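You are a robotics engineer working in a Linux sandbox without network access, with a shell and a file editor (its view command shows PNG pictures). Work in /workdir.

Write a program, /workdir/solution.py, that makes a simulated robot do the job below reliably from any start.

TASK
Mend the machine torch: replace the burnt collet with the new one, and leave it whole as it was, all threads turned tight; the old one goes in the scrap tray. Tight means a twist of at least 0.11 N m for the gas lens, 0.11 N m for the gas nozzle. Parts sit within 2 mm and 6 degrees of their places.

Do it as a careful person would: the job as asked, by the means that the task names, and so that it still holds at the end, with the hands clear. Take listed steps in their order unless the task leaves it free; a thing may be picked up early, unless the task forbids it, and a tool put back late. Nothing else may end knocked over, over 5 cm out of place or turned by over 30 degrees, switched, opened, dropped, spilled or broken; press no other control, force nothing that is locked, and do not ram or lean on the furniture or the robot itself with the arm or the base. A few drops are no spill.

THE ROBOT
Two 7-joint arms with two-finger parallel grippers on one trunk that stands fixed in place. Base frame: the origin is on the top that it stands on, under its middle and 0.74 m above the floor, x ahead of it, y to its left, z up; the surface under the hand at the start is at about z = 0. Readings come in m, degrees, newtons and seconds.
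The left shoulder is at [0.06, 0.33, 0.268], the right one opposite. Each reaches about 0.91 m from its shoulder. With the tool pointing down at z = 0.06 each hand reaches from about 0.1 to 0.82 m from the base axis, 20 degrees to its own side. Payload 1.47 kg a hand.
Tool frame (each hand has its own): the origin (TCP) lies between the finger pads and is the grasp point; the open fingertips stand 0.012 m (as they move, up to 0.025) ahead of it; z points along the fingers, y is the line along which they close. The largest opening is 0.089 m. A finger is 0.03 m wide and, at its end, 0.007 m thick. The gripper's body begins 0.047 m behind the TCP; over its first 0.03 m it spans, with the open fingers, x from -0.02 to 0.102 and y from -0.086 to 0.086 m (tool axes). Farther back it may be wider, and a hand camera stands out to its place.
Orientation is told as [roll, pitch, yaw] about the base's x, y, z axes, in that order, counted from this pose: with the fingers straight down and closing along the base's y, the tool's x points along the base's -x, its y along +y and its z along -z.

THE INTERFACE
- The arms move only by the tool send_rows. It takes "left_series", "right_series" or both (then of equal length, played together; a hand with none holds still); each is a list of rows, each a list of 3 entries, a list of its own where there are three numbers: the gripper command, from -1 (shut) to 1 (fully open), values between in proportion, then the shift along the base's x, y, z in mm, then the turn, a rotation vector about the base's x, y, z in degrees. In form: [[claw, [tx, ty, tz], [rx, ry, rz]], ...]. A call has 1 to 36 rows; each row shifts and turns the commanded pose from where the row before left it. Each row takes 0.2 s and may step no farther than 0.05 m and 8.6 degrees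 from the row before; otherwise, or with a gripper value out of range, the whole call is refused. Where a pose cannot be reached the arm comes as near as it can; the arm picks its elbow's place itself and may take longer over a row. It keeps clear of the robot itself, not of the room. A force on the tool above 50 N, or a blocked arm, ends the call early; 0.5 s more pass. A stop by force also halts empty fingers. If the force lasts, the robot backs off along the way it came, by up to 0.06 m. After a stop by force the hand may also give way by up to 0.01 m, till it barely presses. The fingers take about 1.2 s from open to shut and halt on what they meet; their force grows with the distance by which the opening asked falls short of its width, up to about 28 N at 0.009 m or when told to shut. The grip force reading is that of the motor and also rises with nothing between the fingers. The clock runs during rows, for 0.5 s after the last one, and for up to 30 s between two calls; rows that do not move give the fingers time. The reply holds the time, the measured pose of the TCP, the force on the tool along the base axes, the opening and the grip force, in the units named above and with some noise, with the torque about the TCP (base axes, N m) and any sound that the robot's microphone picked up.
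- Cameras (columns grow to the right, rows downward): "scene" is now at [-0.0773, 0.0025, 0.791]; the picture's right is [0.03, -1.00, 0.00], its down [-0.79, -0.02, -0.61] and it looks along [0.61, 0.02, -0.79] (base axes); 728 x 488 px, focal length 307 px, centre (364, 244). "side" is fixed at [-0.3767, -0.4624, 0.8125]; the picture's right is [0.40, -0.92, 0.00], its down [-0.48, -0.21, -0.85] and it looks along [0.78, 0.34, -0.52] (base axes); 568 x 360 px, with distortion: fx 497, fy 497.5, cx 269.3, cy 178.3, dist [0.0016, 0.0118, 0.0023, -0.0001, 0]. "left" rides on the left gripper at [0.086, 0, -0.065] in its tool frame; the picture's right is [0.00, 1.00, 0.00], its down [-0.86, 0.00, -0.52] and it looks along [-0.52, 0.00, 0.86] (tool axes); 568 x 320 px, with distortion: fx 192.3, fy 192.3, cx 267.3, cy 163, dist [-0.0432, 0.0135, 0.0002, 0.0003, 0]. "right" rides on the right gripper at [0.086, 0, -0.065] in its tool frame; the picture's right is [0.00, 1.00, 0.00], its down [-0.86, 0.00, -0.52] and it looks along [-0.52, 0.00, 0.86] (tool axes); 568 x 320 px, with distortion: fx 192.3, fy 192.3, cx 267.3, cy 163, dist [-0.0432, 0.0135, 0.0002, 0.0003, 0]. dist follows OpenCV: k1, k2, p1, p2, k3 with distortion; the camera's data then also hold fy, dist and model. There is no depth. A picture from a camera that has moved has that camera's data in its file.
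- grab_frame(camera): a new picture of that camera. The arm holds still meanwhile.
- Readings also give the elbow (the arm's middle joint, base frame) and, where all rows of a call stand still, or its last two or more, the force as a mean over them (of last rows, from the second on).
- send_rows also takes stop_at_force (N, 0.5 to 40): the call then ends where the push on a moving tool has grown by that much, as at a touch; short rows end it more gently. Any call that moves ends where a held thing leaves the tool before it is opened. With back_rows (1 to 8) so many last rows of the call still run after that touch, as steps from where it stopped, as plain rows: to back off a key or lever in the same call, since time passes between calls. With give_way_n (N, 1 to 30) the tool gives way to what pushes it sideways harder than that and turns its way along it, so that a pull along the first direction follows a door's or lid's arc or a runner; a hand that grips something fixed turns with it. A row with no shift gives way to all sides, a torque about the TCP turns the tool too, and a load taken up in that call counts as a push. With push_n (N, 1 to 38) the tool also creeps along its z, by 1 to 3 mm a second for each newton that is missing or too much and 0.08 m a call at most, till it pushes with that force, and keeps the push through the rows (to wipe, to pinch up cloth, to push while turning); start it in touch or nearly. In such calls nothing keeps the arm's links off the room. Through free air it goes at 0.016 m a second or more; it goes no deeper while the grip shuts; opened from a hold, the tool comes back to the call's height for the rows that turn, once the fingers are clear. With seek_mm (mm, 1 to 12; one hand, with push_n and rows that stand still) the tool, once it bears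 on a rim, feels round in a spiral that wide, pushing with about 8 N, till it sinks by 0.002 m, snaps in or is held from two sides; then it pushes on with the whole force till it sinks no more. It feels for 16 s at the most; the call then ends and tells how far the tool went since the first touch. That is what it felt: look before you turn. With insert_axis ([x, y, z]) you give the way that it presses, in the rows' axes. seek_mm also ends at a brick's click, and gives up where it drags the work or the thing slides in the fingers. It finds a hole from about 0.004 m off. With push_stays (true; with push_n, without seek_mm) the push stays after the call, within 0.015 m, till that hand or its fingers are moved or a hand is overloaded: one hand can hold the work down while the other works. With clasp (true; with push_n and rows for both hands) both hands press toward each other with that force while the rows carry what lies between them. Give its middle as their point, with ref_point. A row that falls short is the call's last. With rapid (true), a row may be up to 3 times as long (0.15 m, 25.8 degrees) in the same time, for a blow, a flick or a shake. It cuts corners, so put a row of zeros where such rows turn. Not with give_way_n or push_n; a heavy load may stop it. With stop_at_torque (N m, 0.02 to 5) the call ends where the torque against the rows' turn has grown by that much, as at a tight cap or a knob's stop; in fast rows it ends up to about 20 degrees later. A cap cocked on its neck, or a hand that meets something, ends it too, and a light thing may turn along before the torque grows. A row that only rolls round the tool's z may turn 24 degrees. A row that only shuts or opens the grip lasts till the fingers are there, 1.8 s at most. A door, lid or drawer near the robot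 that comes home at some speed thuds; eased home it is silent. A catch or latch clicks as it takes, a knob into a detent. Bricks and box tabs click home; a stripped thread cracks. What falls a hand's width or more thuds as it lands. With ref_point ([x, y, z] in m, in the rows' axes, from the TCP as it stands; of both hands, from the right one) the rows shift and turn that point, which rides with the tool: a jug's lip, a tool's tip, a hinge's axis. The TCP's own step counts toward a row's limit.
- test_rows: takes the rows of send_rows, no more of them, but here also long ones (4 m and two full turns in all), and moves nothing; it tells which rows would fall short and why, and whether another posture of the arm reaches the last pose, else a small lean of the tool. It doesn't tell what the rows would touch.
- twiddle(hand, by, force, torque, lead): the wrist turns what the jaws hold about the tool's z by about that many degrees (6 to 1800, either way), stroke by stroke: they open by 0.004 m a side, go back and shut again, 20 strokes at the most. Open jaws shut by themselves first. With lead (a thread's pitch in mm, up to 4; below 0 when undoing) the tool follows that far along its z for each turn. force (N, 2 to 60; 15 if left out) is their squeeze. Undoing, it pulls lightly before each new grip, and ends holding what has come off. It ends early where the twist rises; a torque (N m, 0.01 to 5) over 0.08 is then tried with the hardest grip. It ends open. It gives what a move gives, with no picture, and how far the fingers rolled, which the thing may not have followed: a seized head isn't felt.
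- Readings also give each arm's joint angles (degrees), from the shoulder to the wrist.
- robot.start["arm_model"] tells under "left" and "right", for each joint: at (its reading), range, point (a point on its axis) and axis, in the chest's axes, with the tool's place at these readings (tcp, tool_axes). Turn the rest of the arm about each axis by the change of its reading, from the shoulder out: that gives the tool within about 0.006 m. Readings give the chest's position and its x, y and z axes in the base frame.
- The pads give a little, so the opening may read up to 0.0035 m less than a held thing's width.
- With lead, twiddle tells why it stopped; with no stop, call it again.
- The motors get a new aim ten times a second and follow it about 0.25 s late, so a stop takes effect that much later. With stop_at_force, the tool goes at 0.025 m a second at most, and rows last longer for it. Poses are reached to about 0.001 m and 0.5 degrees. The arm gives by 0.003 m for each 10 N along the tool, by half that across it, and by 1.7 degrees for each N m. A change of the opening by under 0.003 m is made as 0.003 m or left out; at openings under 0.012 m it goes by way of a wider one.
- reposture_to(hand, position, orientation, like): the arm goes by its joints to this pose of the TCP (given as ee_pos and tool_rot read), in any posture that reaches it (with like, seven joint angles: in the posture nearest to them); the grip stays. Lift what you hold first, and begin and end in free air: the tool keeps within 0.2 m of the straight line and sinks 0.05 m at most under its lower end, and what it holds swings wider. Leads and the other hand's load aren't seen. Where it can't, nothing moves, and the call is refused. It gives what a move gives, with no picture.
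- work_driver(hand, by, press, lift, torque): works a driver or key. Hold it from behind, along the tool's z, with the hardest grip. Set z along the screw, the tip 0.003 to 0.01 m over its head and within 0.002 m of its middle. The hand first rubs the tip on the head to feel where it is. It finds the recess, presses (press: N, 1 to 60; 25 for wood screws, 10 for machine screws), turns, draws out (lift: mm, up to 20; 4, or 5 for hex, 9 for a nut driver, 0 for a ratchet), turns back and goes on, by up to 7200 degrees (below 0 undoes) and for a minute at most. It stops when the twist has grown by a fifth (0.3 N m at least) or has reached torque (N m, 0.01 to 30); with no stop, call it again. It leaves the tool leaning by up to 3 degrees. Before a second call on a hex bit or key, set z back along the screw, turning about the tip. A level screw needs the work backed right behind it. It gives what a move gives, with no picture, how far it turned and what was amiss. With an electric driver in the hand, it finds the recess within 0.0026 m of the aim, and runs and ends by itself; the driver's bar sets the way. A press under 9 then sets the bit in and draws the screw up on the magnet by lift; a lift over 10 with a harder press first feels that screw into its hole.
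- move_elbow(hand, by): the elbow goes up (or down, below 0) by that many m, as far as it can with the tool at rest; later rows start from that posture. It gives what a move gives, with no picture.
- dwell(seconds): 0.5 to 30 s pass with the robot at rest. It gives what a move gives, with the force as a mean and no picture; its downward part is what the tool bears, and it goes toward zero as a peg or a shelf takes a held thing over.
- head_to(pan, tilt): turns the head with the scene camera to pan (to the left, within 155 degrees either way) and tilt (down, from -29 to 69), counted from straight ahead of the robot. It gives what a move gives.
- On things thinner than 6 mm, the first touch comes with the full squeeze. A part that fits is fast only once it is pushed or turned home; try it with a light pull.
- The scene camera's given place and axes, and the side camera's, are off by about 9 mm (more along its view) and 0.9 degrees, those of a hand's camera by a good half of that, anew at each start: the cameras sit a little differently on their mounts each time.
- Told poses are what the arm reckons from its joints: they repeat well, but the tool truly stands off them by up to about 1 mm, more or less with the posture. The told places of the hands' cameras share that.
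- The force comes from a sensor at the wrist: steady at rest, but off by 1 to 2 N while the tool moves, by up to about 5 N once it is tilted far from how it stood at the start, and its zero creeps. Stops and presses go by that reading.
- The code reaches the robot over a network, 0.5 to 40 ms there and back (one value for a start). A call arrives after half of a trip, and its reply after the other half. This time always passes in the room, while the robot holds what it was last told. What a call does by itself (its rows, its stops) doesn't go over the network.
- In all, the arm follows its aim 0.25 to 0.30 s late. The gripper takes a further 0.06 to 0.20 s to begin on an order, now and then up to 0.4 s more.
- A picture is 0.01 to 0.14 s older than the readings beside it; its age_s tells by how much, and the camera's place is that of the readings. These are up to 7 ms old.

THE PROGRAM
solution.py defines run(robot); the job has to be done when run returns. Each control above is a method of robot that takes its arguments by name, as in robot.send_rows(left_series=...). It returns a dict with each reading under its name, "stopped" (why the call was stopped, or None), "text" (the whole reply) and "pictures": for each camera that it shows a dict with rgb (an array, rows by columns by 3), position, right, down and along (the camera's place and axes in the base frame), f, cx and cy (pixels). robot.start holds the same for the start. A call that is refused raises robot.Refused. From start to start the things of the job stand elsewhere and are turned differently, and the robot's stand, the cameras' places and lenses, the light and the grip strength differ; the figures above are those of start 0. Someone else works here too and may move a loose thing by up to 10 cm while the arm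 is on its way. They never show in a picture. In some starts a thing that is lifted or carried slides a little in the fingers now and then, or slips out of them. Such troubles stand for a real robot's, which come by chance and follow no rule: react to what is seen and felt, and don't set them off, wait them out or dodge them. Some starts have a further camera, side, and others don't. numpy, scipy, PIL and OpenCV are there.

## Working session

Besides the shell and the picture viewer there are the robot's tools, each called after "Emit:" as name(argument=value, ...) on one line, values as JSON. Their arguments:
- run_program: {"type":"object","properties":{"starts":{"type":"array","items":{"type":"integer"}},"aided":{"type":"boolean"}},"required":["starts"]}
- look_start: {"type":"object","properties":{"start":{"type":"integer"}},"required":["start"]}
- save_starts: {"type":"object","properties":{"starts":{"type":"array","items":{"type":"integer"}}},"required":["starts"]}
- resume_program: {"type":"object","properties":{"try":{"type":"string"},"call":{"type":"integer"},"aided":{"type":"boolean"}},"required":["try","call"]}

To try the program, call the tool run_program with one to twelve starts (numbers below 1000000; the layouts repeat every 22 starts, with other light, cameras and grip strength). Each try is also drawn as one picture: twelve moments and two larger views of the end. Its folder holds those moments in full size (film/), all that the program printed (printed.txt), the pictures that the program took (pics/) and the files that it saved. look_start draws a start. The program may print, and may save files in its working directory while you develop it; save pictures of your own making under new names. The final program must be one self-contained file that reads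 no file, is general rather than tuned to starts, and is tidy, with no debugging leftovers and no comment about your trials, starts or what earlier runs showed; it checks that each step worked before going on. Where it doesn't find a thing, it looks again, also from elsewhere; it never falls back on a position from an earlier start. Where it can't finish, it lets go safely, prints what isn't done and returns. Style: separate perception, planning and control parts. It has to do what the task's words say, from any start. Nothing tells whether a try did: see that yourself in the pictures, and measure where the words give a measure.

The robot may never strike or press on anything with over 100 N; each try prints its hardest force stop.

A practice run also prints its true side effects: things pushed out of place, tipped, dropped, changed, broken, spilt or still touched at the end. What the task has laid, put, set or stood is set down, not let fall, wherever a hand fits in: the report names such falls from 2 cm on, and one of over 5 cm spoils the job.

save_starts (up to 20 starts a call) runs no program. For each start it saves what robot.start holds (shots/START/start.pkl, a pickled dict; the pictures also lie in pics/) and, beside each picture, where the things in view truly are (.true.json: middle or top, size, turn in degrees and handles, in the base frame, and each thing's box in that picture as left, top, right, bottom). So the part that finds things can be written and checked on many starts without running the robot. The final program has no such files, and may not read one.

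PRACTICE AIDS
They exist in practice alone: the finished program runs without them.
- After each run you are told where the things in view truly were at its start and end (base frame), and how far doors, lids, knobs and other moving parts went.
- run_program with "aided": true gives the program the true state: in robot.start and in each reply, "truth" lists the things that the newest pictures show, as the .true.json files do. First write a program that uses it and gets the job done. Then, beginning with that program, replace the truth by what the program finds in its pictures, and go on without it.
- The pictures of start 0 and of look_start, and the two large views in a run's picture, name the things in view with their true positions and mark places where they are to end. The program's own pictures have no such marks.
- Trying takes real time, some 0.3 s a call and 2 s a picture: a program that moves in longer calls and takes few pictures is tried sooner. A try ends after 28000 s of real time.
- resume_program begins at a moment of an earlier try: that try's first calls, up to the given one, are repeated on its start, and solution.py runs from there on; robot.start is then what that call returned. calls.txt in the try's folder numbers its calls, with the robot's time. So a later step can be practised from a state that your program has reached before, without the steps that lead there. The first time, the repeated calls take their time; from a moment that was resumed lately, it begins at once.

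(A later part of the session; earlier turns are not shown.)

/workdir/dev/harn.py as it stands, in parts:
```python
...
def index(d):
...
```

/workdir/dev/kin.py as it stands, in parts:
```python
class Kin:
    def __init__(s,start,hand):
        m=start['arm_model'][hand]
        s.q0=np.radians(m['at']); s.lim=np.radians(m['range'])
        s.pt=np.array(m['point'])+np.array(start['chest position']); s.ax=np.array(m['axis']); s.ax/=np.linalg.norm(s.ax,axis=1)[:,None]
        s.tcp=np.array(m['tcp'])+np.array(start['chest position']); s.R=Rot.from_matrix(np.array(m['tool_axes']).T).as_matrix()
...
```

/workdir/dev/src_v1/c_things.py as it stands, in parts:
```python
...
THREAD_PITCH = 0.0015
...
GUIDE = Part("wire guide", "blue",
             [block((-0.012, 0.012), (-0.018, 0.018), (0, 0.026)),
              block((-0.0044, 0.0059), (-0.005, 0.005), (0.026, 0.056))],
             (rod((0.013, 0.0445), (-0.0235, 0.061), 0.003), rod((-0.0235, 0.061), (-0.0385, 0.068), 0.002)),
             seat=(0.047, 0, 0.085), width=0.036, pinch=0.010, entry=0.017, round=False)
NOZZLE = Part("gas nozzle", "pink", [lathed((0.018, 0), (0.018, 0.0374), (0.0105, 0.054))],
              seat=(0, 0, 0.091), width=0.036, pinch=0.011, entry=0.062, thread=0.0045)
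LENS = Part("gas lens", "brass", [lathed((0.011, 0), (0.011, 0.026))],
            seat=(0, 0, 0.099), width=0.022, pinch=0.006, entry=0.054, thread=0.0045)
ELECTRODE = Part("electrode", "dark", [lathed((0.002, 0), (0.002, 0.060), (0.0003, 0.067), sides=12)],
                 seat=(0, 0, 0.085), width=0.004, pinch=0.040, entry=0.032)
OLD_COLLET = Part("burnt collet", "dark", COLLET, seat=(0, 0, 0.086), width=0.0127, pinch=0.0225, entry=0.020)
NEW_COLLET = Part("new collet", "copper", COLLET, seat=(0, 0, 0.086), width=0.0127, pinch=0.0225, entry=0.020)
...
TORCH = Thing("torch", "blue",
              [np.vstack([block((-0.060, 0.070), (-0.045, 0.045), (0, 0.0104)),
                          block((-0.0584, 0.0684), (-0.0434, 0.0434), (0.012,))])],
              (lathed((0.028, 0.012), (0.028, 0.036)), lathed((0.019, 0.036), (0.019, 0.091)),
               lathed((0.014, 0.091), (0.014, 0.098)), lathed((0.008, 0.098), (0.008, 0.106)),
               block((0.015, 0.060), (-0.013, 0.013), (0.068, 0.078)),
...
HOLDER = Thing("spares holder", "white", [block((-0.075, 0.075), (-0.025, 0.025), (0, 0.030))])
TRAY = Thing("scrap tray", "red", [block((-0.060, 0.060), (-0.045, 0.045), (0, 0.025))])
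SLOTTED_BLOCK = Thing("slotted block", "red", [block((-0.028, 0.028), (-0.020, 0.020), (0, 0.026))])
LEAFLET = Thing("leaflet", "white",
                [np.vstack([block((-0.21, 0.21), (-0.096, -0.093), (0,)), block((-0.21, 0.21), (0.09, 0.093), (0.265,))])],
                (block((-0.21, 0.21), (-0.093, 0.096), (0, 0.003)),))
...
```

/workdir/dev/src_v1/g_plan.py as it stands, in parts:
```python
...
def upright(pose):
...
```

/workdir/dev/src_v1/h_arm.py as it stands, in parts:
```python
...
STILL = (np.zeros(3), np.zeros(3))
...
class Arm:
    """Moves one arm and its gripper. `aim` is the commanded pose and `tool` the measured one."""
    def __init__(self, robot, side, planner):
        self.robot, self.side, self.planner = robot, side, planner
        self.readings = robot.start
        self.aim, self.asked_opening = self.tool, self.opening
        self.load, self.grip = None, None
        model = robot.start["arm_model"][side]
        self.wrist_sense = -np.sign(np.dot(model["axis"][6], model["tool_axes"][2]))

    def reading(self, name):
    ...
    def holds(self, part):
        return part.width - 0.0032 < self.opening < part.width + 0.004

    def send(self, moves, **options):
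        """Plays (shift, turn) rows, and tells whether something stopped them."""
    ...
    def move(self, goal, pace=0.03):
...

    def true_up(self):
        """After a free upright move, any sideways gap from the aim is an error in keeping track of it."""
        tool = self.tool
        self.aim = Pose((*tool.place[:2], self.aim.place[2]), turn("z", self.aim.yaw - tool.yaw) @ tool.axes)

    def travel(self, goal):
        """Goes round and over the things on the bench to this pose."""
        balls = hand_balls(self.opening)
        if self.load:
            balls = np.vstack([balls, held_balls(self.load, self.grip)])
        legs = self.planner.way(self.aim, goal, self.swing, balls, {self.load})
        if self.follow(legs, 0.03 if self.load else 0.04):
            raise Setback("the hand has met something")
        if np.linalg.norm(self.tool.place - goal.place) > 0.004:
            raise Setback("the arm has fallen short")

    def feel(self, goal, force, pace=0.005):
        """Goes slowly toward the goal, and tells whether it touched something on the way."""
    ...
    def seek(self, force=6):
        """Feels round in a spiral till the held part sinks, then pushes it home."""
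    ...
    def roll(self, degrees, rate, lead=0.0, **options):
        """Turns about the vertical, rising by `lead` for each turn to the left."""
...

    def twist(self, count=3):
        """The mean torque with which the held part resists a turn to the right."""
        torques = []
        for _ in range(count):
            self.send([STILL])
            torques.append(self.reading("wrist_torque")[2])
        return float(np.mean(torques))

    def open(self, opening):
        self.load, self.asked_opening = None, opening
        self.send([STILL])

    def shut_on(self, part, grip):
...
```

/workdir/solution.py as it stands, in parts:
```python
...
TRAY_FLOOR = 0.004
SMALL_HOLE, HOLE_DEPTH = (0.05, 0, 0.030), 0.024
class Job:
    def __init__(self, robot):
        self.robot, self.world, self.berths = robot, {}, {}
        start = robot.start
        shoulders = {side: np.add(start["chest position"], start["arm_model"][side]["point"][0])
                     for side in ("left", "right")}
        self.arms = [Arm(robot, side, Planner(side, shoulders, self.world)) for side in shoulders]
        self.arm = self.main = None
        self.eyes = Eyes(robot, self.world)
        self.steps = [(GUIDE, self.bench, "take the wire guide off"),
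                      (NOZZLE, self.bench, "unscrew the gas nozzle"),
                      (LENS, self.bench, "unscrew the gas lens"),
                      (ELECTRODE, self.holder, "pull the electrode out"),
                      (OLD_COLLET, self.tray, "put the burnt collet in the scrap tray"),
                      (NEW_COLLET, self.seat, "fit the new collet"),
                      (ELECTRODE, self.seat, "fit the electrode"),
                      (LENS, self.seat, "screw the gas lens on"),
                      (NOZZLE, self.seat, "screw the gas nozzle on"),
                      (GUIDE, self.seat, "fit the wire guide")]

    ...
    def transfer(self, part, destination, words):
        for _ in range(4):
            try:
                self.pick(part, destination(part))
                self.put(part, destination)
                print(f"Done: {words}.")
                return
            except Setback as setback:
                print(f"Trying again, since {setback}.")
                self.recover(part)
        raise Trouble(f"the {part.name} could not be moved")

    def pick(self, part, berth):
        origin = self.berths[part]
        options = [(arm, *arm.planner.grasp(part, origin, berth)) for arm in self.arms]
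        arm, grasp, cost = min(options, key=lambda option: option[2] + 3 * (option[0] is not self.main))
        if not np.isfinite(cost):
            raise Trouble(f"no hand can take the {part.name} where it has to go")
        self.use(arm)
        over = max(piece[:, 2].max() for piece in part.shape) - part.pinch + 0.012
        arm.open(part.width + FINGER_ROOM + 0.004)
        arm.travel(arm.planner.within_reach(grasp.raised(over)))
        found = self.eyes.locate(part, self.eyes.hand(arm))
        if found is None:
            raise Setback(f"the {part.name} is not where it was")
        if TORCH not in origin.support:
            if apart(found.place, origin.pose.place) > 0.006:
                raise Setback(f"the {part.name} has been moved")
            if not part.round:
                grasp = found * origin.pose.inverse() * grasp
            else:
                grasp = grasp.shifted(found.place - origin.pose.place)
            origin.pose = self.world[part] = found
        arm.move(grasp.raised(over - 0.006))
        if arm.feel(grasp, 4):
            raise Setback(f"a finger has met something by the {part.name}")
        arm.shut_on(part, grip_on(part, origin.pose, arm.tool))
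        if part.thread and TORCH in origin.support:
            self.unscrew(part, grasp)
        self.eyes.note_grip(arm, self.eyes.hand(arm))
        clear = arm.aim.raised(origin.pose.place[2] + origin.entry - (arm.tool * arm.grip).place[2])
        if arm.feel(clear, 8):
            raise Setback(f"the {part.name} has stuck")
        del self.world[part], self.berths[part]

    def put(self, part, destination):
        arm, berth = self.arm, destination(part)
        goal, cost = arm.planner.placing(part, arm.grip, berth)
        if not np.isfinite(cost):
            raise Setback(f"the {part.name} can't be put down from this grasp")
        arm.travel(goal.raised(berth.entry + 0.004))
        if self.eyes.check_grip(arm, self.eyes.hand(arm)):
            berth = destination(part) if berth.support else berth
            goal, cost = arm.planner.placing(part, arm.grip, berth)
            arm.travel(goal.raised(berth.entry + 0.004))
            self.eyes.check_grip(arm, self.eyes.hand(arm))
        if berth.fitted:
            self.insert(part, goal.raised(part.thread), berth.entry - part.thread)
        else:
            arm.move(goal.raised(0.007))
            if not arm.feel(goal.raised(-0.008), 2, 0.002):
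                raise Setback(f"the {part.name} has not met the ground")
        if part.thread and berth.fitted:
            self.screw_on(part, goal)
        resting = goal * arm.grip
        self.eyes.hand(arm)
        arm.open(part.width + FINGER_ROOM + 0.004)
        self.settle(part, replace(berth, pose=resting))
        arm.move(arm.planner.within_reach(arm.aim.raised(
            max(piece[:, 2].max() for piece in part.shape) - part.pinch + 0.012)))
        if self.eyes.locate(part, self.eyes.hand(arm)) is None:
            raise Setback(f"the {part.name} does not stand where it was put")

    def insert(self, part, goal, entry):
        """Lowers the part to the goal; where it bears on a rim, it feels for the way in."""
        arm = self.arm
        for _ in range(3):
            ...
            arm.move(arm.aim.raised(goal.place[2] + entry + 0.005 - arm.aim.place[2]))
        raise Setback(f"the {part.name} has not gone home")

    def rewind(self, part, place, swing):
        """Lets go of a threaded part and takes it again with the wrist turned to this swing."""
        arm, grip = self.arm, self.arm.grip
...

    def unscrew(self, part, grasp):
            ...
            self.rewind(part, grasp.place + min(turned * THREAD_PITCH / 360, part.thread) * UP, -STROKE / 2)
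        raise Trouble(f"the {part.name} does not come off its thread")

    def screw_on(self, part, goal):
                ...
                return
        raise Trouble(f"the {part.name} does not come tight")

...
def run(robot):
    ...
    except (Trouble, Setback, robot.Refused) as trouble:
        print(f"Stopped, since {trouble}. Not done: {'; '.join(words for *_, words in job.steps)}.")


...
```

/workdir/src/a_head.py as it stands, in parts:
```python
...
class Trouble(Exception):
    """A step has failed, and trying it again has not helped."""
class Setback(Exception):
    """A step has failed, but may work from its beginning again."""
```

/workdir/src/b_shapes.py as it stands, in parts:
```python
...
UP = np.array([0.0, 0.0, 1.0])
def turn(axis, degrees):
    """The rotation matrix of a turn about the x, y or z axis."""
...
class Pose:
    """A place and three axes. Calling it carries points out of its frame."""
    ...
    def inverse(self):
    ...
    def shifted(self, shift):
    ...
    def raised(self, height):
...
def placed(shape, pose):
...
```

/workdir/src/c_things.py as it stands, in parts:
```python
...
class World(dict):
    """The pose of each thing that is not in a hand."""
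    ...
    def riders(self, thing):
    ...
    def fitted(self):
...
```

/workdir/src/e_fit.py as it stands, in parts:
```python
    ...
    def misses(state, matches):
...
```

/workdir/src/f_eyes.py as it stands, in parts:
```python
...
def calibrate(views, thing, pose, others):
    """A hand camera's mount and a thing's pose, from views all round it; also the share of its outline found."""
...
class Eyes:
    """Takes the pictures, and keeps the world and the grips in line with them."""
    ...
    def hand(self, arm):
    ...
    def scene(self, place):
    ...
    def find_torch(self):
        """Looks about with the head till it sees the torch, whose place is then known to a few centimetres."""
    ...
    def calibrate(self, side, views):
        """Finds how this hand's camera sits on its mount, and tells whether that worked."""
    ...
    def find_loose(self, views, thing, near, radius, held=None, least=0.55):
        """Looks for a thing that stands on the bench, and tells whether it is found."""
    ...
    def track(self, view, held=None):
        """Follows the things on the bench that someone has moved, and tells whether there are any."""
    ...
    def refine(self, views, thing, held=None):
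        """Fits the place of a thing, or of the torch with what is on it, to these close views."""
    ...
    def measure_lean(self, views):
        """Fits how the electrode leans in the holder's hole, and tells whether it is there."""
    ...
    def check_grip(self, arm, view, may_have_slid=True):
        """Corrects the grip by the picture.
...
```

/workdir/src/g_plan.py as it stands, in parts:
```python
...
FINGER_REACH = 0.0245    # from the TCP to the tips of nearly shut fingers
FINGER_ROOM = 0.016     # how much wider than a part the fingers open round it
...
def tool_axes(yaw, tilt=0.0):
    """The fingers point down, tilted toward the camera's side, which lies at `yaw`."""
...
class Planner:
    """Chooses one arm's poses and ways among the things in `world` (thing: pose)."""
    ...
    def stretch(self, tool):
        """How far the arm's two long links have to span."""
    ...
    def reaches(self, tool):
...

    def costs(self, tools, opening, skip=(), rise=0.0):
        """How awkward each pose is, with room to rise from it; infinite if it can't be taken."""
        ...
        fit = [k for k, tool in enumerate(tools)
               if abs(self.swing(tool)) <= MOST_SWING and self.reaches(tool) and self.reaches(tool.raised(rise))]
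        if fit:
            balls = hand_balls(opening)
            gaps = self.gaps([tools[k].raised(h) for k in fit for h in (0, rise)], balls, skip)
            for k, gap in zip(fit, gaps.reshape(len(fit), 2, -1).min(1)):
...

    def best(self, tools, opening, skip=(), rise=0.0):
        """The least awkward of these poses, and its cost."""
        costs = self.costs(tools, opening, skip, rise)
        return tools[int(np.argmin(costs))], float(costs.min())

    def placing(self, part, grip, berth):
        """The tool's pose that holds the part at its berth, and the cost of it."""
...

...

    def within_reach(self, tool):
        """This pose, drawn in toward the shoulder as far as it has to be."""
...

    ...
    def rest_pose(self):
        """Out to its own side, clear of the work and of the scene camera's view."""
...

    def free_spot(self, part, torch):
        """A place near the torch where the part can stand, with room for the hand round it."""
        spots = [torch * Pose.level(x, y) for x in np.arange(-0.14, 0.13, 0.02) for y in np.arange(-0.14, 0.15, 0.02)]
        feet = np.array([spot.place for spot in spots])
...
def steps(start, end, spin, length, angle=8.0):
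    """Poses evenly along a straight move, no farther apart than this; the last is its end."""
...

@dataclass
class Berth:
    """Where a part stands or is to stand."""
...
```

```bash
cd /workdir; python3 - <<'E'
s=open('src/g_plan.py').read()
a=s.index('    def placing('); b=s.index('    def within_reach(')
s=s[:a]+'''    def room(self, part, pose):
        """For a part with this pose: the opening round it, the things to come close to, and the rise from there."""
        bearer = self.world.bearer(pose.place)
        close = {part, *self.world.riders(bearer), bearer} if bearer else {part}
        return part.width + FINGER_ROOM, close, rise(self.world, part, pose)

    def placing(self, part, grip, berth):
        """The tool's pose that holds the part at this berth, and the cost of it."""
        keyed = part.symmetry and self.world.bearer(berth.place) is TORCH
        tools = [berth * Pose(axes=turn("z", spin)) * grip.inverse() for spin in range(0, 1 if keyed else 360, 15)]
        return self.best(tools, *self.room(part, berth))

    def grasp(self, part, berth):
        """The best grasp for taking the part to this berth, and its cost."""
        chosen, pose = (None, np.inf), self.world[part]
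        for tools in grasps(part, pose):
            tool, cost = self.best(tools, *self.room(part, pose))
            if cost < chosen[1]:
                cost += self.placing(part, grip_on(part, pose, tool), berth)[1]
                chosen = min(chosen, (tool, cost), key=lambda option: option[1])
        return chosen

'''+s[b:]
a=s.index('@dataclass\nclass Berth'); 
s=s[:a]+'''def rise(world, part, pose):
    """How far a part has to rise from this pose till it is free to move sideways."""
    bearer = world.bearer(pose.place)
    if bearer is TORCH and pose.place[2] > 0.05:
        return part.seat[2] + part.entry + 0.007 - pose.place[2]
    return max(0.015, bearer.height + 0.008 - pose.place[2]) if bearer in (HOLDER, TRAY) else 0.015


def grasps(part, pose):
    """Lists of grasps of a part, each list with one tilt, the easiest first."""
    if upright(pose):
        for tilt in (0,) if part.thread else (0, 10, 20, 30, 40):
            tips = (0, 0, part.pinch + 0.005 * np.tan(np.radians(tilt)))
            yield [pose * Pose(tips, tool_axes(yaw, tilt)) * Pose((0, 0, -FINGER_REACH))
                   for yaw in range(0, 360, 180 if part.symmetry else 15)]


def grip_on(part, pose, tool):
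    """The part's pose in the tool's frame once the fingers have shut on it and centred it."""
    grip = tool.inverse() * pose
    return grip.shifted((0, -grip((0, 0, part.pinch))[1], 0))
'''
s=s.replace("def costs(self, tools, opening, skip=(), rise=0.0):","def costs(self, tools, opening, skip=(), lift=0.0):").replace("self.reaches(tool.raised(rise))","self.reaches(tool.raised(lift))").replace("for h in (0, rise)]","for h in (0, lift)]")
s=s.replace("def best(self, tools, opening, skip=(), rise=0.0):","def best(self, tools, opening, skip=(), lift=0.0):").replace("self.costs(tools, opening, skip, rise)","self.costs(tools, opening, skip, lift)")
s=s.replace('''    def free_spot(self, part, torch):
        """A place near the torch where the part can stand, with room for the hand round it."""
''','''    def free_spot(self, part):
        """A place near the torch where the part can stand, with room for the hand round it."""
        torch = self.world[TORCH]
''')
open('src/g_plan.py','w').write(s)

s=open('src/h_arm.py').read()
a=s.index('    def true_up('); b=s.index('    def travel(')
s=s[:a]+s[b:]
a=s.index('    def twist('); b=s.index('    def open(')
s=s[:a]+'''    def resists_pull(self):
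        """Lifts the held part a little, and comes down again if it holds the hand back."""
        self.send([STILL] * 2)
        before, low = self.reading("force")[2], self.aim
        self.send([(0.003 * UP, np.zeros(3)), STILL, STILL])
        resists = self.reading("force")[2] < before - 4
        if resists:
            self.move(low)
        return resists

'''+s[b:]
s=s.replace("return part.width - 0.0032 < self.opening < part.width + 0.004","return part.width - 0.0032 < self.opening < part.width + 0.002")
open('src/h_arm.py','w').write(s)
E
cat > src/i_job.py <<'E'
# ----------------------------------------------------------------------------
# The job
# ----------------------------------------------------------------------------

TIGHT = 0.11            # N m
STROKE = 220.0          # of the wrist, for each grip on a threaded part
SAFE_HEIGHT = 0.082     # over everything loose, wherever someone may have put it
CALIBRATION_ROUND = ((-105, 0.23), (-50, 0.19), (0, 0.25), (50, 0.19), (105, 0.23))     # swing, height


class Job:
    def __init__(self, robot):
        start, self.world = robot.start, World()
        shoulders = {side: np.add(start["chest position"], start["arm_model"][side]["point"][0])
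                     for side in ("left", "right")}
        self.arms = [Arm(robot, side, Planner(side, shoulders, self.world)) for side in shoulders]
        self.arm = self.main = None
        self.eyes = Eyes(robot, self.world)
        self.steps = [(GUIDE, self.bench, "take the wire guide off"),
                      (NOZZLE, self.bench, "unscrew the gas nozzle"),
                      (LENS, self.bench, "unscrew the gas lens"),
                      (ELECTRODE, self.holder, "pull the electrode out"),
                      (OLD_COLLET, self.tray, "put the burnt collet in the scrap tray"),
                      (NEW_COLLET, self.seat, "fit the new collet"),
                      (ELECTRODE, self.seat, "fit the electrode"),
                      (LENS, self.seat, "screw the gas lens on"),
                      (NOZZLE, self.seat, "screw the gas nozzle on"),
                      (GUIDE, self.seat, "fit the wire guide")]

    def mend(self):
        self.survey()
        while self.steps:
            self.transfer(*self.steps[0][:2])
            print(f"Done: {self.steps.pop(0)[2]}.")

    def withdraw(self):
        """Sets down what is still in the hand, and takes the hand away from the work."""
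        if self.arm is None:
            return
        for action in (self.free_hand, self.drop_gently, self.rest):
            try:
                action()
            except (Trouble, Setback) as trouble:
                print(f"While withdrawing: {trouble}.")

    # Where parts go

    def seat(self, part):
        return self.world[TORCH] * Pose(part.seat)

    def bench(self, part):
        return self.arm.planner.free_spot(part)

    def holder(self, _):
        return (self.world[HOLDER] * SMALL_HOLE).raised(-HOLE_DEPTH)

    def tray(self, _):
        return self.world[TRAY].raised(TRAY_FLOOR)

    def parking(self, part):
        return self.holder(part) if part is ELECTRODE else self.bench(part)

    # Looking about

    def survey(self):
        for arm in self.arms:
            arm.move(arm.aim.raised(max(0.4 - arm.aim.place[2], 0)))
            arm.travel(arm.planner.rest_pose())
        self.eyes.find_torch()
        torch = self.world[TORCH].place
        self.main = min(self.arms, key=lambda arm: arm.planner.stretch(Pose(torch + 0.2 * UP, tool_axes(0))))
        views = [self.eyes.overview, *self.use(self.main)]
        self.eyes.find_loose(views[:1], LEAFLET, torch, 0.7)
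        for thing in (TRAY, HOLDER, SLOTTED_BLOCK, NEW_COLLET):
            if not self.eyes.find_loose(views, thing, torch, 0.5) and thing is not SLOTTED_BLOCK:
                self.search(thing, torch)

    def use(self, arm):
        """Brings this arm to the work and the other to rest; returns the views that calibrate its camera."""
        if self.arm not in (None, arm):
            self.rest()
        self.arm, views = arm, []
        while arm.side not in self.eyes.mounts:
            if len(views) > 2 * len(CALIBRATION_ROUND):
                raise Trouble("the torch can't be made out from the hand")
            torch, higher = self.world[TORCH].place, 0.005 * len(views)
            for swing, height in CALIBRATION_ROUND:
                over = Pose(torch + (height + higher) * UP, tool_axes(arm.planner.bearing(torch) + swing))
                arm.travel(arm.planner.within_reach(over))
                views.append(self.eyes.hand(arm))
            self.eyes.calibrate(arm.side, views)
        return views

    def rest(self):
        self.arm.travel(self.arm.planner.rest_pose())

    def search(self, thing, near):
        """Looks for a thing from places all round where it was, and then with the head."""
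        arm, views = self.arm, []
        for swing, ahead, aside in ((0, 0, 0), (-90, 0, 0.12), (90, 0, -0.12), (0, 0.15, 0), (0, -0.2, 0)):
            bearing = arm.planner.bearing(near)
            place = turn("z", bearing) @ (ahead, aside, 0.28) + (*near[:2], 0)
            tool = arm.planner.within_reach(Pose(place, tool_axes(bearing + swing)))
            if np.isfinite(arm.planner.best([tool], arm.opening)[1]):
                arm.travel(tool)
                views.append(self.eyes.hand(arm))
                if len(views) > 1 and self.eyes.find_anywhere(views, thing, near):
                    return
        self.rest()
        if not self.eyes.find_anywhere([self.eyes.scene(near), *views], thing, near):
            raise Trouble(f"the {thing.name} is nowhere to be seen")

    # Moving parts

    def transfer(self, part, destination):
        for attempt in range(5):
            try:
                if attempt:
                    self.recover(part)
                    if destination == self.tray and part in self.world.riders(TRAY):
                        return
                self.pick(part, destination)
                self.put(part, destination)
                return
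            except Setback as setback:
                print(f"Trying again, since {setback}.")
        raise Trouble(f"the {part.name} could not be moved")

    def recover(self, part):
        """Empties the hand, and finds out where the part is."""
        near = self.world.get(part, self.arm.tool).place
        self.free_hand()
        self.search(part, near)

    def free_hand(self):
        """Parks a part that is being carried, or lets go of one that is not, and rises clear."""
        arm, part = self.arm, self.arm.load
        if part and part not in self.world:
            self.put(part, self.parking)
        elif part or arm.asked_opening == 0:
            arm.open(arm.opening + FINGER_ROOM)
        arm.move(arm.planner.within_reach(arm.aim.raised(0.05)))

    def drop_gently(self):
        """As a last resort, lowers a part to the bench however it is held."""
        arm = self.arm
        if arm.load:
            arm.travel(Pose(self.bench(arm.load).place + 0.16 * UP, arm.aim.axes))
            arm.feel(arm.aim.raised(-0.15), 2)
            arm.open(arm.opening + FINGER_ROOM)

    def pick(self, part, destination):
        arm, grasp = self.approach(part, destination)
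        if arm.feel(grasp, 4):
            raise Setback(f"a finger has met something by the {part.name}")
        arm.shut_on(part, grip_on(part, self.world[part], Pose(arm.tool.place, grasp.axes)))
        if part.thread and part in self.world.fitted():
            self.unscrew(part, grasp)
        pose = arm.aim * arm.grip
        if arm.feel(arm.aim.raised(max(rise(self.world, part, pose), 0)), 8):
            raise Setback(f"the {part.name} has stuck")
        del self.world[part]

    def approach(self, part, destination):
        """Brings an open hand just over the part; returns the arm, and the grasp as the part is seen from there."""
        for _ in range(4):
            options = [(arm, *arm.planner.grasp(part, destination(part))) for arm in self.arms]
            arm, grasp, cost = min(options, key=lambda option: option[2] + 3 * (option[0] is not self.main))
            if not np.isfinite(cost):
                raise Trouble(f"no hand can take the {part.name} where it has to go")
            self.use(arm)
            planned, bearer = self.world[part], self.world.bearer(self.world[part].place)
            top = max(piece[:, 2].max() for piece in placed(part.shape, planned))
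            tips = grasp((0, 0, FINGER_REACH))[2]
            arm.open(part.width + FINGER_ROOM + 0.004)
            arm.travel(arm.planner.within_reach(grasp.raised(max(top + 0.012, SAFE_HEIGHT) - tips)))
            view = self.eyes.hand(arm)
            if not self.eyes.track(view):
                break
        else:
            raise Setback("things keep moving")
        seen = self.eyes.refine([view], bearer or part)
        if part is ELECTRODE and bearer is HOLDER:
            seen = self.eyes.measure_lean([view, *self.side_views()])
        if not seen or self.eyes.misses(view, part):
            raise Setback(f"the {part.name} is not where it was")
        grasp = self.world[part] * planned.inverse() * grasp
        arm.move(grasp.raised(top + 0.008 - tips))
        return arm, grasp

    def side_views(self):
        arm, views = self.arm, []
        for tool in [arm.planner.within_reach(arm.aim * Pose((0, aside, 0))) for aside in (-0.05, 0.05)]:
            if np.isfinite(arm.planner.best([tool], arm.opening)[1]):
                arm.travel(tool)
                views.append(self.eyes.hand(arm))
        return views

    def put(self, part, destination):
        arm = self.arm
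        goal = self.carry(part, destination)
        bearer = self.world.bearer((goal * arm.grip).place)
        if bearer in (TORCH, HOLDER):
            goal = self.insert(part, goal, destination, bearer)
        else:
            arm.move(goal.raised(0.008))
            if not arm.feel(goal.raised(-0.008), 2, 0.002):
                raise Setback(f"the {part.name} has not met the ground")
        self.world[part] = goal * arm.grip
        if part.thread and bearer is TORCH:
            self.screw_on(part, goal)
        arm.open(part.width + FINGER_ROOM + 0.004)
        top = max(piece[:, 2].max() for piece in placed(part.shape, self.world[part]))
        arm.move(arm.planner.within_reach(arm.aim.raised(top + 0.012 - arm.aim((0, 0, FINGER_REACH))[2])))
        if self.eyes.misses(self.eyes.hand(arm), part):
            raise Setback(f"the {part.name} does not stand where it was put")

    def carry(self, part, destination):
        """Brings the held part over its destination; returns the tool's pose that holds it there."""
        arm = self.arm
        for _ in range(4):
            berth = destination(part)
            goal, cost = arm.planner.placing(part, arm.grip, berth)
            if not np.isfinite(cost):
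                raise Setback(f"the {part.name} can't be put down from this grasp")
            berth = goal * arm.grip
            height = max(rise(self.world, part, berth) + 0.004, SAFE_HEIGHT - berth.place[2])
            arm.travel(arm.planner.within_reach(goal.raised(height)))
            view = self.eyes.hand(arm)
            self.eyes.check_grip(arm, view)
            if not self.eyes.track(view, {part: arm.tool * arm.grip}):
                break
        else:
            raise Setback("things keep moving")
        bearer = self.world.bearer(berth.place)
        if bearer:
            before = self.world[bearer]
            if not self.eyes.refine([view], bearer, {part: arm.tool * arm.grip}):
                self.eyes.find_loose([view], bearer, before.place, 0.13)
                raise Setback(f"the {bearer.name} is not where it was")
            berth = self.world[bearer] * before.inverse() * berth
        return berth * arm.grip.inverse()

    def insert(self, part, goal, destination, bearer):
        """Lowers the part home, or to the start of its thread; returns the tool's pose that holds it home."""
        arm, berth = self.arm, goal * self.arm.grip
        entry, on_rim = rise(self.world, part, berth), False
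        for attempt in range(5):
            if attempt or bearer is HOLDER:
                arm.move(goal.raised(entry + 0.004))
                view, before = self.eyes.hand(arm), self.world[bearer]
                self.eyes.check_grip(arm, view, may_have_slid=not on_rim)
                self.eyes.refine([view], bearer, {part: arm.tool * arm.grip})
                berth = self.world[bearer] * before.inverse() * berth
                goal = berth * arm.grip.inverse()
            arm.move(goal.raised(entry + 0.004))
            arm.move(goal.raised(entry - 0.002))
            arm.feel(goal.raised(part.thread - 0.006), 3, 0.004)
            if part is not ELECTRODE and arm.tool.place[2] - goal.place[2] - part.thread > 0.0018:
                arm.seek()
            short = arm.tool.place[2] - goal.place[2] - part.thread
            if short < 0.003:
                return goal
            rim = HOLE_DEPTH if bearer is HOLDER else part.entry
            on_rim = part is ELECTRODE and abs(short - rim) < 0.008
            if on_rim:
                arm.grip = arm.tool.inverse() * (arm.tool * arm.grip).raised(rim - short)
            arm.move(arm.aim.raised(max(entry - short - part.thread, 0.003)))
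        raise Setback(f"the {part.name} has not gone home")

    # Threads

    def rewind(self, part, place, swing):
        """Lets go of a threaded part and takes it again with the wrist turned to this swing."""
        arm, grip = self.arm, self.arm.grip
        arm.open(part.width + 0.014)
        arm.roll(swing - arm.swing, 23)
        arm.move(Pose(place, tool_axes(arm.aim.yaw)))
        arm.shut_on(part, grip)

    def unscrew(self, part, grasp):
        arm, risen = self.arm, 0.0
        for _ in range(12):
            stroke = STROKE / 2 - arm.swing
            arm.roll(stroke, 15, THREAD_PITCH)
            risen += stroke * THREAD_PITCH / 360
            if risen > part.thread and not arm.resists_pull():
                return
            self.rewind(part, grasp.place + min(risen, part.thread) * UP, -STROKE / 2)
        raise Trouble(f"the {part.name} does not come off its thread")

    def screw_on(self, part, goal):
        arm, sunk = self.arm, 0.0
        for _ in range(12):
            self.rewind(part, goal.place + max(part.thread - sunk, 0) * UP, STROKE / 2)
            before = arm.swing
            resisted = arm.roll(-STROKE, 12, THREAD_PITCH, stop_at_torque=0.07)
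            tight = resisted and self.tighten()
            sunk += (before - arm.swing) * THREAD_PITCH / 360
            if tight and sunk < 0.6 * part.thread:
                raise Setback(f"the {part.name} has jammed on its thread")
            if tight:
                return
        raise Setback(f"the {part.name} does not come tight")

    def tighten(self):
        """Turns on by small steps, and tells whether the part then resists with well over the twist asked."""
        arm, twists = self.arm, []
        while len(twists) < 20 and arm.swing > -STROKE / 2 - 20:
            arm.roll(-2, 2)
            twists.append(arm.reading("wrist_torque")[2])
            if len(twists) > 1 and min(twists[-2:]) > 2.2 * TIGHT:
                return True
            if len(twists) > 3 and np.mean(twists[-4:]) < 0.04:
                break
        return False


def run(robot):
    job = Job(robot)
    try:
        job.mend()
    except (Trouble, Setback, robot.Refused) as trouble:
        print(f"Stopped, since {trouble}. Not done: {'; '.join(words for *_, words in job.steps)}.")
    job.withdraw()
E
grep -h "twists" runs/020_start*/printed.txt | head -40
```

```text
twists [0.07 0.08 0.1  0.13 0.13 0.23 0.21]
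twists [ 0.12  0.23  0.11  0.32  0.01  0.19 -0.02]
twists [0.13 0.32 0.23]
twists [0.03 0.1  0.05 0.11 0.11 0.12 0.15]
twists [0.11 0.26 0.36]
twists [0.12 0.11 0.1  0.15 0.3  0.21 0.16]
twists [0.2  0.29 0.42]
twists [ 0.12 -0.    0.11  0.1   0.27  0.16  0.17]
twists [0.03 0.22 0.03 0.21 0.44 0.4 ]
twists [-0.01  0.02  0.05  0.07  0.11  0.1   0.17]
twists [-0.03  0.16  0.26  0.13  0.25  0.04  0.09]
twists [0.06 0.02 0.09 0.13 0.17 0.29 0.17]
twists [0.14 0.25 0.31]
twists [0.07 0.04 0.01 0.14 0.09 0.02 0.14]
twists [0.13 0.33 0.23]
twists [0.09 0.15 0.2  0.24 0.35]
twists [0.25 0.21 0.13 0.12 0.05 0.18 0.28]
twists [0.16 0.21 0.41 0.2  0.22 0.15 0.11]
twists [0.07 0.1  0.11 0.12 0.09 0.29 0.24]
twists [0.13 0.39 0.46]
twists [0.04 0.   0.08 0.1  0.13 0.14 0.35]
twists [0.05 0.06 0.05 0.11 0.19 0.3  0.29]
```

```bash
cd /workdir && ls -la src dev && cat dev/build.sh && wc -l src/* && cat src/a_head* src/b_shapes* src/c_things*
```

```text
dev:
total 128
drwxr-xr-x 3 agent agent 4096 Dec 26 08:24 .
drwxr-xr-x 8 agent agent 4096 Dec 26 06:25 ..
-rw-r--r-- 1 agent agent 4103 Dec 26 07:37 aided.py
-rw-r--r-- 1 agent agent 1480 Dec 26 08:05 base.py
-rwxr-xr-x 1 agent agent  120 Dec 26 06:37 build.sh
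-rw-r--r-- 1 agent agent 1974 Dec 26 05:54 cam.py
-rw-r--r-- 1 agent agent 1750 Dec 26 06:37 dry.py
-rw-r--r-- 1 agent agent  544 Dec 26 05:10 e1.py
-rw-r--r-- 1 agent agent  871 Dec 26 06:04 e10.py
-rw-r--r-- 1 agent agent  231 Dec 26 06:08 e11.py
-rw-r--r-- 1 agent agent  778 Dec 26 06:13 e12.py
-rw-r--r-- 1 agent agent  849 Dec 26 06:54 e13.py
-rw-r--r-- 1 agent agent 1029 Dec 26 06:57 e14.py
-rw-r--r-- 1 agent agent  798 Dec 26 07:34 e15.py
-rw-r--r-- 1 agent agent  779 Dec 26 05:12 e2.py
-rw-r--r-- 1 agent agent 1646 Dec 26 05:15 e3.py
-rw-r--r-- 1 agent agent 1073 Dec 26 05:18 e4.py
-rw-r--r-- 1 agent agent  272 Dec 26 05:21 e5.py
-rw-r--r-- 1 agent agent  962 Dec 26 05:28 e6.py
-rw-r--r-- 1 agent agent  520 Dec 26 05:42 e7.py
-rw-r--r-- 1 agent agent  921 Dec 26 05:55 e8.py
-rw-r--r-- 1 agent agent 1477 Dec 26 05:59 e9.py
-rw-r--r-- 1 agent agent 2363 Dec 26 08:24 harn.py
-rw-r--r-- 1 agent agent  764 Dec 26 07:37 hook_break.py
-rw-r--r-- 1 agent agent  720 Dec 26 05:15 kin.py
-rw-r--r-- 1 agent agent 3184 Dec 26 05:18 lib.py
-rw-r--r-- 1 agent agent 1066 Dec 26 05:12 mont.py
-rw-r--r-- 1 agent agent  447 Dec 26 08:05 sheet.py
drwxr-xr-x 2 agent agent 4096 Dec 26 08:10 src_v1
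-rw-r--r-- 1 agent agent  825 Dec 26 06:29 truths.py

src:
total 92
drwxr-xr-x 2 agent agent  4096 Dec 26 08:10 .
drwxr-xr-x 8 agent agent  4096 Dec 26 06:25 ..
-rw-r--r-- 1 agent agent   769 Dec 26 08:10 a_head.py
-rw-r--r-- 1 agent agent  2618 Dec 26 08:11 b_shapes.py
-rw-r--r-- 1 agent agent  7106 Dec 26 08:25 c_things.py
-rw-r--r-- 1 agent agent  7828 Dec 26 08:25 d_view.py
-rw-r--r-- 1 agent agent  8756 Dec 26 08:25 e_fit.py
-rw-r--r-- 1 agent agent 11188 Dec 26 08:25 f_eyes.py
-rw-r--r-- 1 agent agent 10413 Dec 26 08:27 g_plan.py
-rw-r--r-- 1 agent agent  5828 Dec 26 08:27 h_arm.py
-rw-r--r-- 1 agent agent 15125 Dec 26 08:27 i_job.py
#!/bin/bash
cd /workdir; cat src/*.py "$@" > solution.py; python3 -c "import ast;ast.parse(open('solution.py').read())"
   25 src/a_head.py
   88 src/b_shapes.py
  138 src/c_things.py
  147 src/d_view.py
  172 src/e_fit.py
  228 src/f_eyes.py
  201 src/g_plan.py
  126 src/h_arm.py
  325 src/i_job.py
 1450 total
"""Replace the burnt collet of a machine torch.

The torch is taken apart from the top (wire guide, gas nozzle, gas lens, electrode,
collet) and built up again in the order of its leaflet. The file has five parts:
the shapes of things, perception, planning, control, and the job itself.
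Lengths are in metres and angles in degrees.
"""
from dataclasses import dataclass, field, replace
from functools import cached_property

import cv2
import numpy as np
from scipy.optimize import least_squares
from scipy.spatial import ConvexHull
from scipy.spatial.transform import Rotation


class Trouble(Exception):
    """A step has failed, and trying it again has not helped."""


class Setback(Exception):
    """A step has failed, but may work from its beginning again."""


# ----------------------------------------------------------------------------
# Shapes
# ----------------------------------------------------------------------------

UP = np.array([0.0, 0.0, 1.0])


def turn(axis, degrees):
    """The rotation matrix of a turn about the x, y or z axis."""
    c, s = np.cos(np.radians(degrees)), np.sin(np.radians(degrees))
    i, j = {"x": (1, 2), "y": (2, 0), "z": (0, 1)}[axis]
    matrix = np.eye(3)
    matrix[i, i], matrix[i, j], matrix[j, i], matrix[j, j] = c, -s, s, c
    return matrix


def wrap(degrees):
    return (degrees + 180.0) % 360.0 - 180.0


def heading(vector):
    return float(np.degrees(np.arctan2(vector[1], vector[0])))


def apart(a, b):
    """The level distance between two points."""
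    return float(np.hypot(a[0] - b[0], a[1] - b[1]))


class Pose:
    """A place and three axes. Calling it carries points out of its frame."""

    def __init__(self, place=(0.0, 0.0, 0.0), axes=None):
        self.place = np.array(place, float)
        self.axes = np.eye(3) if axes is None else np.array(axes, float)

    @classmethod
    def level(cls, x, y, z=0.0, yaw=0.0):
        return cls((x, y, z), turn("z", yaw))

    def __call__(self, points):
        return np.asarray(points, float) @ self.axes.T + self.place

    def __mul__(self, other):
        return Pose(self(other.place), self.axes @ other.axes)

    def inverse(self):
        return Pose(-self.place @ self.axes, self.axes.T)

    def shifted(self, shift):
        return Pose(self.place + shift, self.axes)

    def raised(self, height):
        return self.shifted(height * UP)

    @property
    def yaw(self):
        return heading(self.axes[:, 0])


def upright(pose):
    return pose.axes[2, 2] > 0.9


def block(xs, ys, zs):
    """The corners of a box. Every shape is a list of such convex pieces."""
    return np.array([(x, y, z) for x in xs for y in ys for z in zs], float)


def lathed(*profile, sides=32):
    """A convex piece of revolution about z, from its (radius, height) pairs."""
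    angles = np.arange(sides) * 2 * np.pi / sides
    ring = np.column_stack([np.cos(angles), np.sin(angles)])
    return np.vstack([np.column_stack([r * ring, np.full(sides, z)]) for r, z in profile])


def rod(start, end, radius):
    """A round bar between two points of the x-z plane."""
    (x0, z0), (x1, z1) = start, end
    length = np.hypot(x1 - x0, z1 - z0)
    lean = np.degrees(np.arctan2(x1 - x0, z1 - z0))
    return Pose((x0, 0, z0), turn("y", lean))(lathed((radius, 0), (radius, length), sides=12))


def placed(shape, pose):
    return [pose(piece) for piece in shape]


def disc(radius, x, z):
    return lathed((radius, z), sides=16) + (x, 0, 0)


@dataclass(frozen=True, eq=False)
class Thing:
    """A thing in its own frame: the origin in the middle of its foot, z up."""
    name: str
    painted: dict           # its pieces by their colour, the main colour first
    plain: tuple = ()       # pieces whose colour tells nothing
    marks: dict = field(default_factory=dict)   # flat patches on its top, by their colour
    symmetry: float = 360   # the turn after which it looks the same; 0 if it is round

    @property
    def colour(self):
        return next(iter(self.painted))

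    @cached_property
    def shape(self):
        return [piece for pieces in self.painted.values() for piece in pieces] + list(self.plain)

    @cached_property
    def areas(self):
        """The mean silhouette of each piece of the main colour."""
        return np.array([ConvexHull(piece).area / 4 for piece in self.painted[self.colour]])

    @cached_property
    def middle(self):
        middles = [(piece.min(0) + piece.max(0)) / 2 for piece in self.painted[self.colour]]
        return np.average(middles, axis=0, weights=self.areas)

    @cached_property
    def height(self):
        return float(np.vstack(self.shape)[:, 2].max())

    @cached_property
    def faces(self):
        return [np.unique(ConvexHull(piece).equations.round(6), axis=0) for piece in self.shape]

    def distance(self, points):
        """How far each point of its own frame lies outside it, never overstated."""
        return np.min([(points @ faces[:, :3].T + faces[:, 3]).max(1) for faces in self.faces], axis=0)


@dataclass(frozen=True, eq=False)
class Part(Thing):
    """A thing that belongs on the torch."""
    symmetry: float = 0
    seat: tuple = ()        # its origin in the torch's frame
    width: float = 0.0      # between the fingers
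    pinch: float = 0.0      # the fingertips' height over its foot in an upright grasp
    entry: float = 0.0      # how far over its seat it is free to move sideways
    thread: float = 0.0     # the length of its thread


THREAD_PITCH = 0.0015
COLLET = [lathed((0.0031, 0), (0.0043, 0.0012), (0.0043, 0.021)), lathed((0.0064, 0.021), (0.0064, 0.031))]
GUIDE = Part("wire guide",
             {"navy": [block((-0.012, 0.012), (-0.018, 0.018), (0, 0.026)),
                       block((-0.0044, 0.0059), (-0.005, 0.005), (0.026, 0.056))],
              "brass": [rod((-0.005, 0.0527), (-0.0235, 0.061), 0.003)]},
             (rod((0.013, 0.0445), (0.006, 0.0477), 0.003), rod((-0.0235, 0.061), (-0.0385, 0.068), 0.002)),
             symmetry=360, seat=(0.047, 0, 0.085), width=0.036, pinch=0.010, entry=0.017)
NOZZLE = Part("gas nozzle", {"pink": [lathed((0.018, 0), (0.018, 0.0374), (0.0105, 0.054))]},
              seat=(0, 0, 0.091), width=0.036, pinch=0.011, entry=0.062, thread=0.0045)
LENS = Part("gas lens", {"brass": [lathed((0.011, 0), (0.011, 0.026))]}, (lathed((0.0095, 0.025), (0.0095, 0.026)),),
            seat=(0, 0, 0.099), width=0.022, pinch=0.006, entry=0.054, thread=0.0045)
ELECTRODE = Part("electrode", {"dim": [lathed((0.001, 0), (0.002, 0.0013), (0.002, 0.033), sides=12),
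                                       lathed((0.002, 0.033), (0.002, 0.060), (0.0003, 0.067), sides=12)]},
                 seat=(0, 0, 0.085), width=0.004, pinch=0.040, entry=0.032)
OLD_COLLET = Part("burnt collet", {"dark": COLLET}, seat=(0, 0, 0.086), width=0.0127, pinch=0.0225, entry=0.020)
NEW_COLLET = Part("new collet", {"copper": COLLET}, seat=(0, 0, 0.086), width=0.0127, pinch=0.0225, entry=0.020)

# The torch without its loose parts, on its plate; x points to the wire guide's bracket.
TORCH = Thing("torch",
              {"blue": [np.vstack([block((-0.060, 0.070), (-0.045, 0.045), (0, 0.0104)),
                                   block((-0.0584, 0.0684), (-0.0434, 0.0434), (0.012,))])],
               "brass": [lathed((0.014, 0.091), (0.014, 0.098)), lathed((0.008, 0.098), (0.008, 0.106))]},
              (lathed((0.028, 0.012), (0.028, 0.036)), lathed((0.019, 0.036), (0.019, 0.091)),
               block((0.015, 0.060), (-0.013, 0.013), (0.068, 0.078)),
               block((0.034, 0.060), (-0.019, 0.019), (0.078, 0.085))))
HOLDER = Thing("spares holder", {"cream": [block((-0.075, 0.075), (-0.025, 0.025), (0, 0.030))]},
               marks={"dim": [disc(0.003, 0.05, 0.030), disc(0.005, 0, 0.030), disc(0.005, -0.05, 0.030)]},
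               symmetry=180)
TRAY = Thing("scrap tray",
             {"red": [block((-0.060, 0.060), (-0.045, 0.045), (0, 0.004)),
                      *(block((0.056 * side, 0.060 * side), (-0.045, 0.045), (0, 0.025)) for side in (-1, 1)),
                      *(block((-0.060, 0.060), (0.041 * side, 0.045 * side), (0, 0.025)) for side in (-1, 1))]},
             symmetry=180)
SLOTTED_BLOCK = Thing("slotted block", {"red": [block((-0.028, 0.028), (-0.020, 0.020), (0, 0.027))]}, symmetry=180)
LEAFLET = Thing("leaflet",
                {"paper": [np.vstack([block((-0.21, 0.21), (-0.096, -0.093), (0,)),
                                      block((-0.21, 0.21), (0.042, 0.046), (0.265,))]),
                           block((-0.21, 0.21), (-0.093, 0.096), (0, 0.003))]})
HEAD_POST = Thing("head post", {"dark": [lathed((0.065, 0), (0.065, 0.02), sides=12),
                                         lathed((0.035, 0), (0.035, 0.8), sides=12)]})
ARM_FOOT = Thing("arm's foot", {"white": [lathed((0.07, 0), (0.07, 0.2), sides=12)]})
SMALL_HOLE, HOLE_DEPTH = Pose((0.05, 0, 0.030)), 0.024
TRAY_FLOOR = 0.004


def torch_with(parts):
    """The torch with these parts in their seats, as one thing."""
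    painted, plain = {colour: list(pieces) for colour, pieces in TORCH.painted.items()}, list(TORCH.plain)
    for part in parts:
        plain += placed(part.plain, Pose(part.seat))
        for colour, pieces in part.painted.items():
            (painted.setdefault(colour, []) if colour in HUES else plain).extend(placed(pieces, Pose(part.seat)))
    return Thing("torch", painted, tuple(plain))


class World(dict):
    """The pose of each thing that is not in a hand."""

    def without(self, *things):
        return {thing: pose for thing, pose in self.items() if thing not in things}

    def bearer(self, place):
        """The thing that this place lies in or over; None for the bare bench."""
        for thing in (TORCH, HOLDER, TRAY):
            if thing in self and np.all(np.abs(self[thing].inverse()(place) - thing.shape[0].mean(0))[:2]
                                        < np.ptp(thing.shape[0], axis=0)[:2] / 2):
                return thing
        return None

    def riders(self, thing):
        return [part for part, pose in self.items() if isinstance(part, Part) and self.bearer(pose.place) is thing]

    def fitted(self):
        return [part for part in self.riders(TORCH) if self[part].place[2] > 0.05]

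    def move(self, thing, pose):
        """Notes a thing's new pose; the parts that it bears go with it."""
        for part in self.riders(thing):
            self[part] = pose * self[thing].inverse() * self[part]
        self[thing] = pose
```

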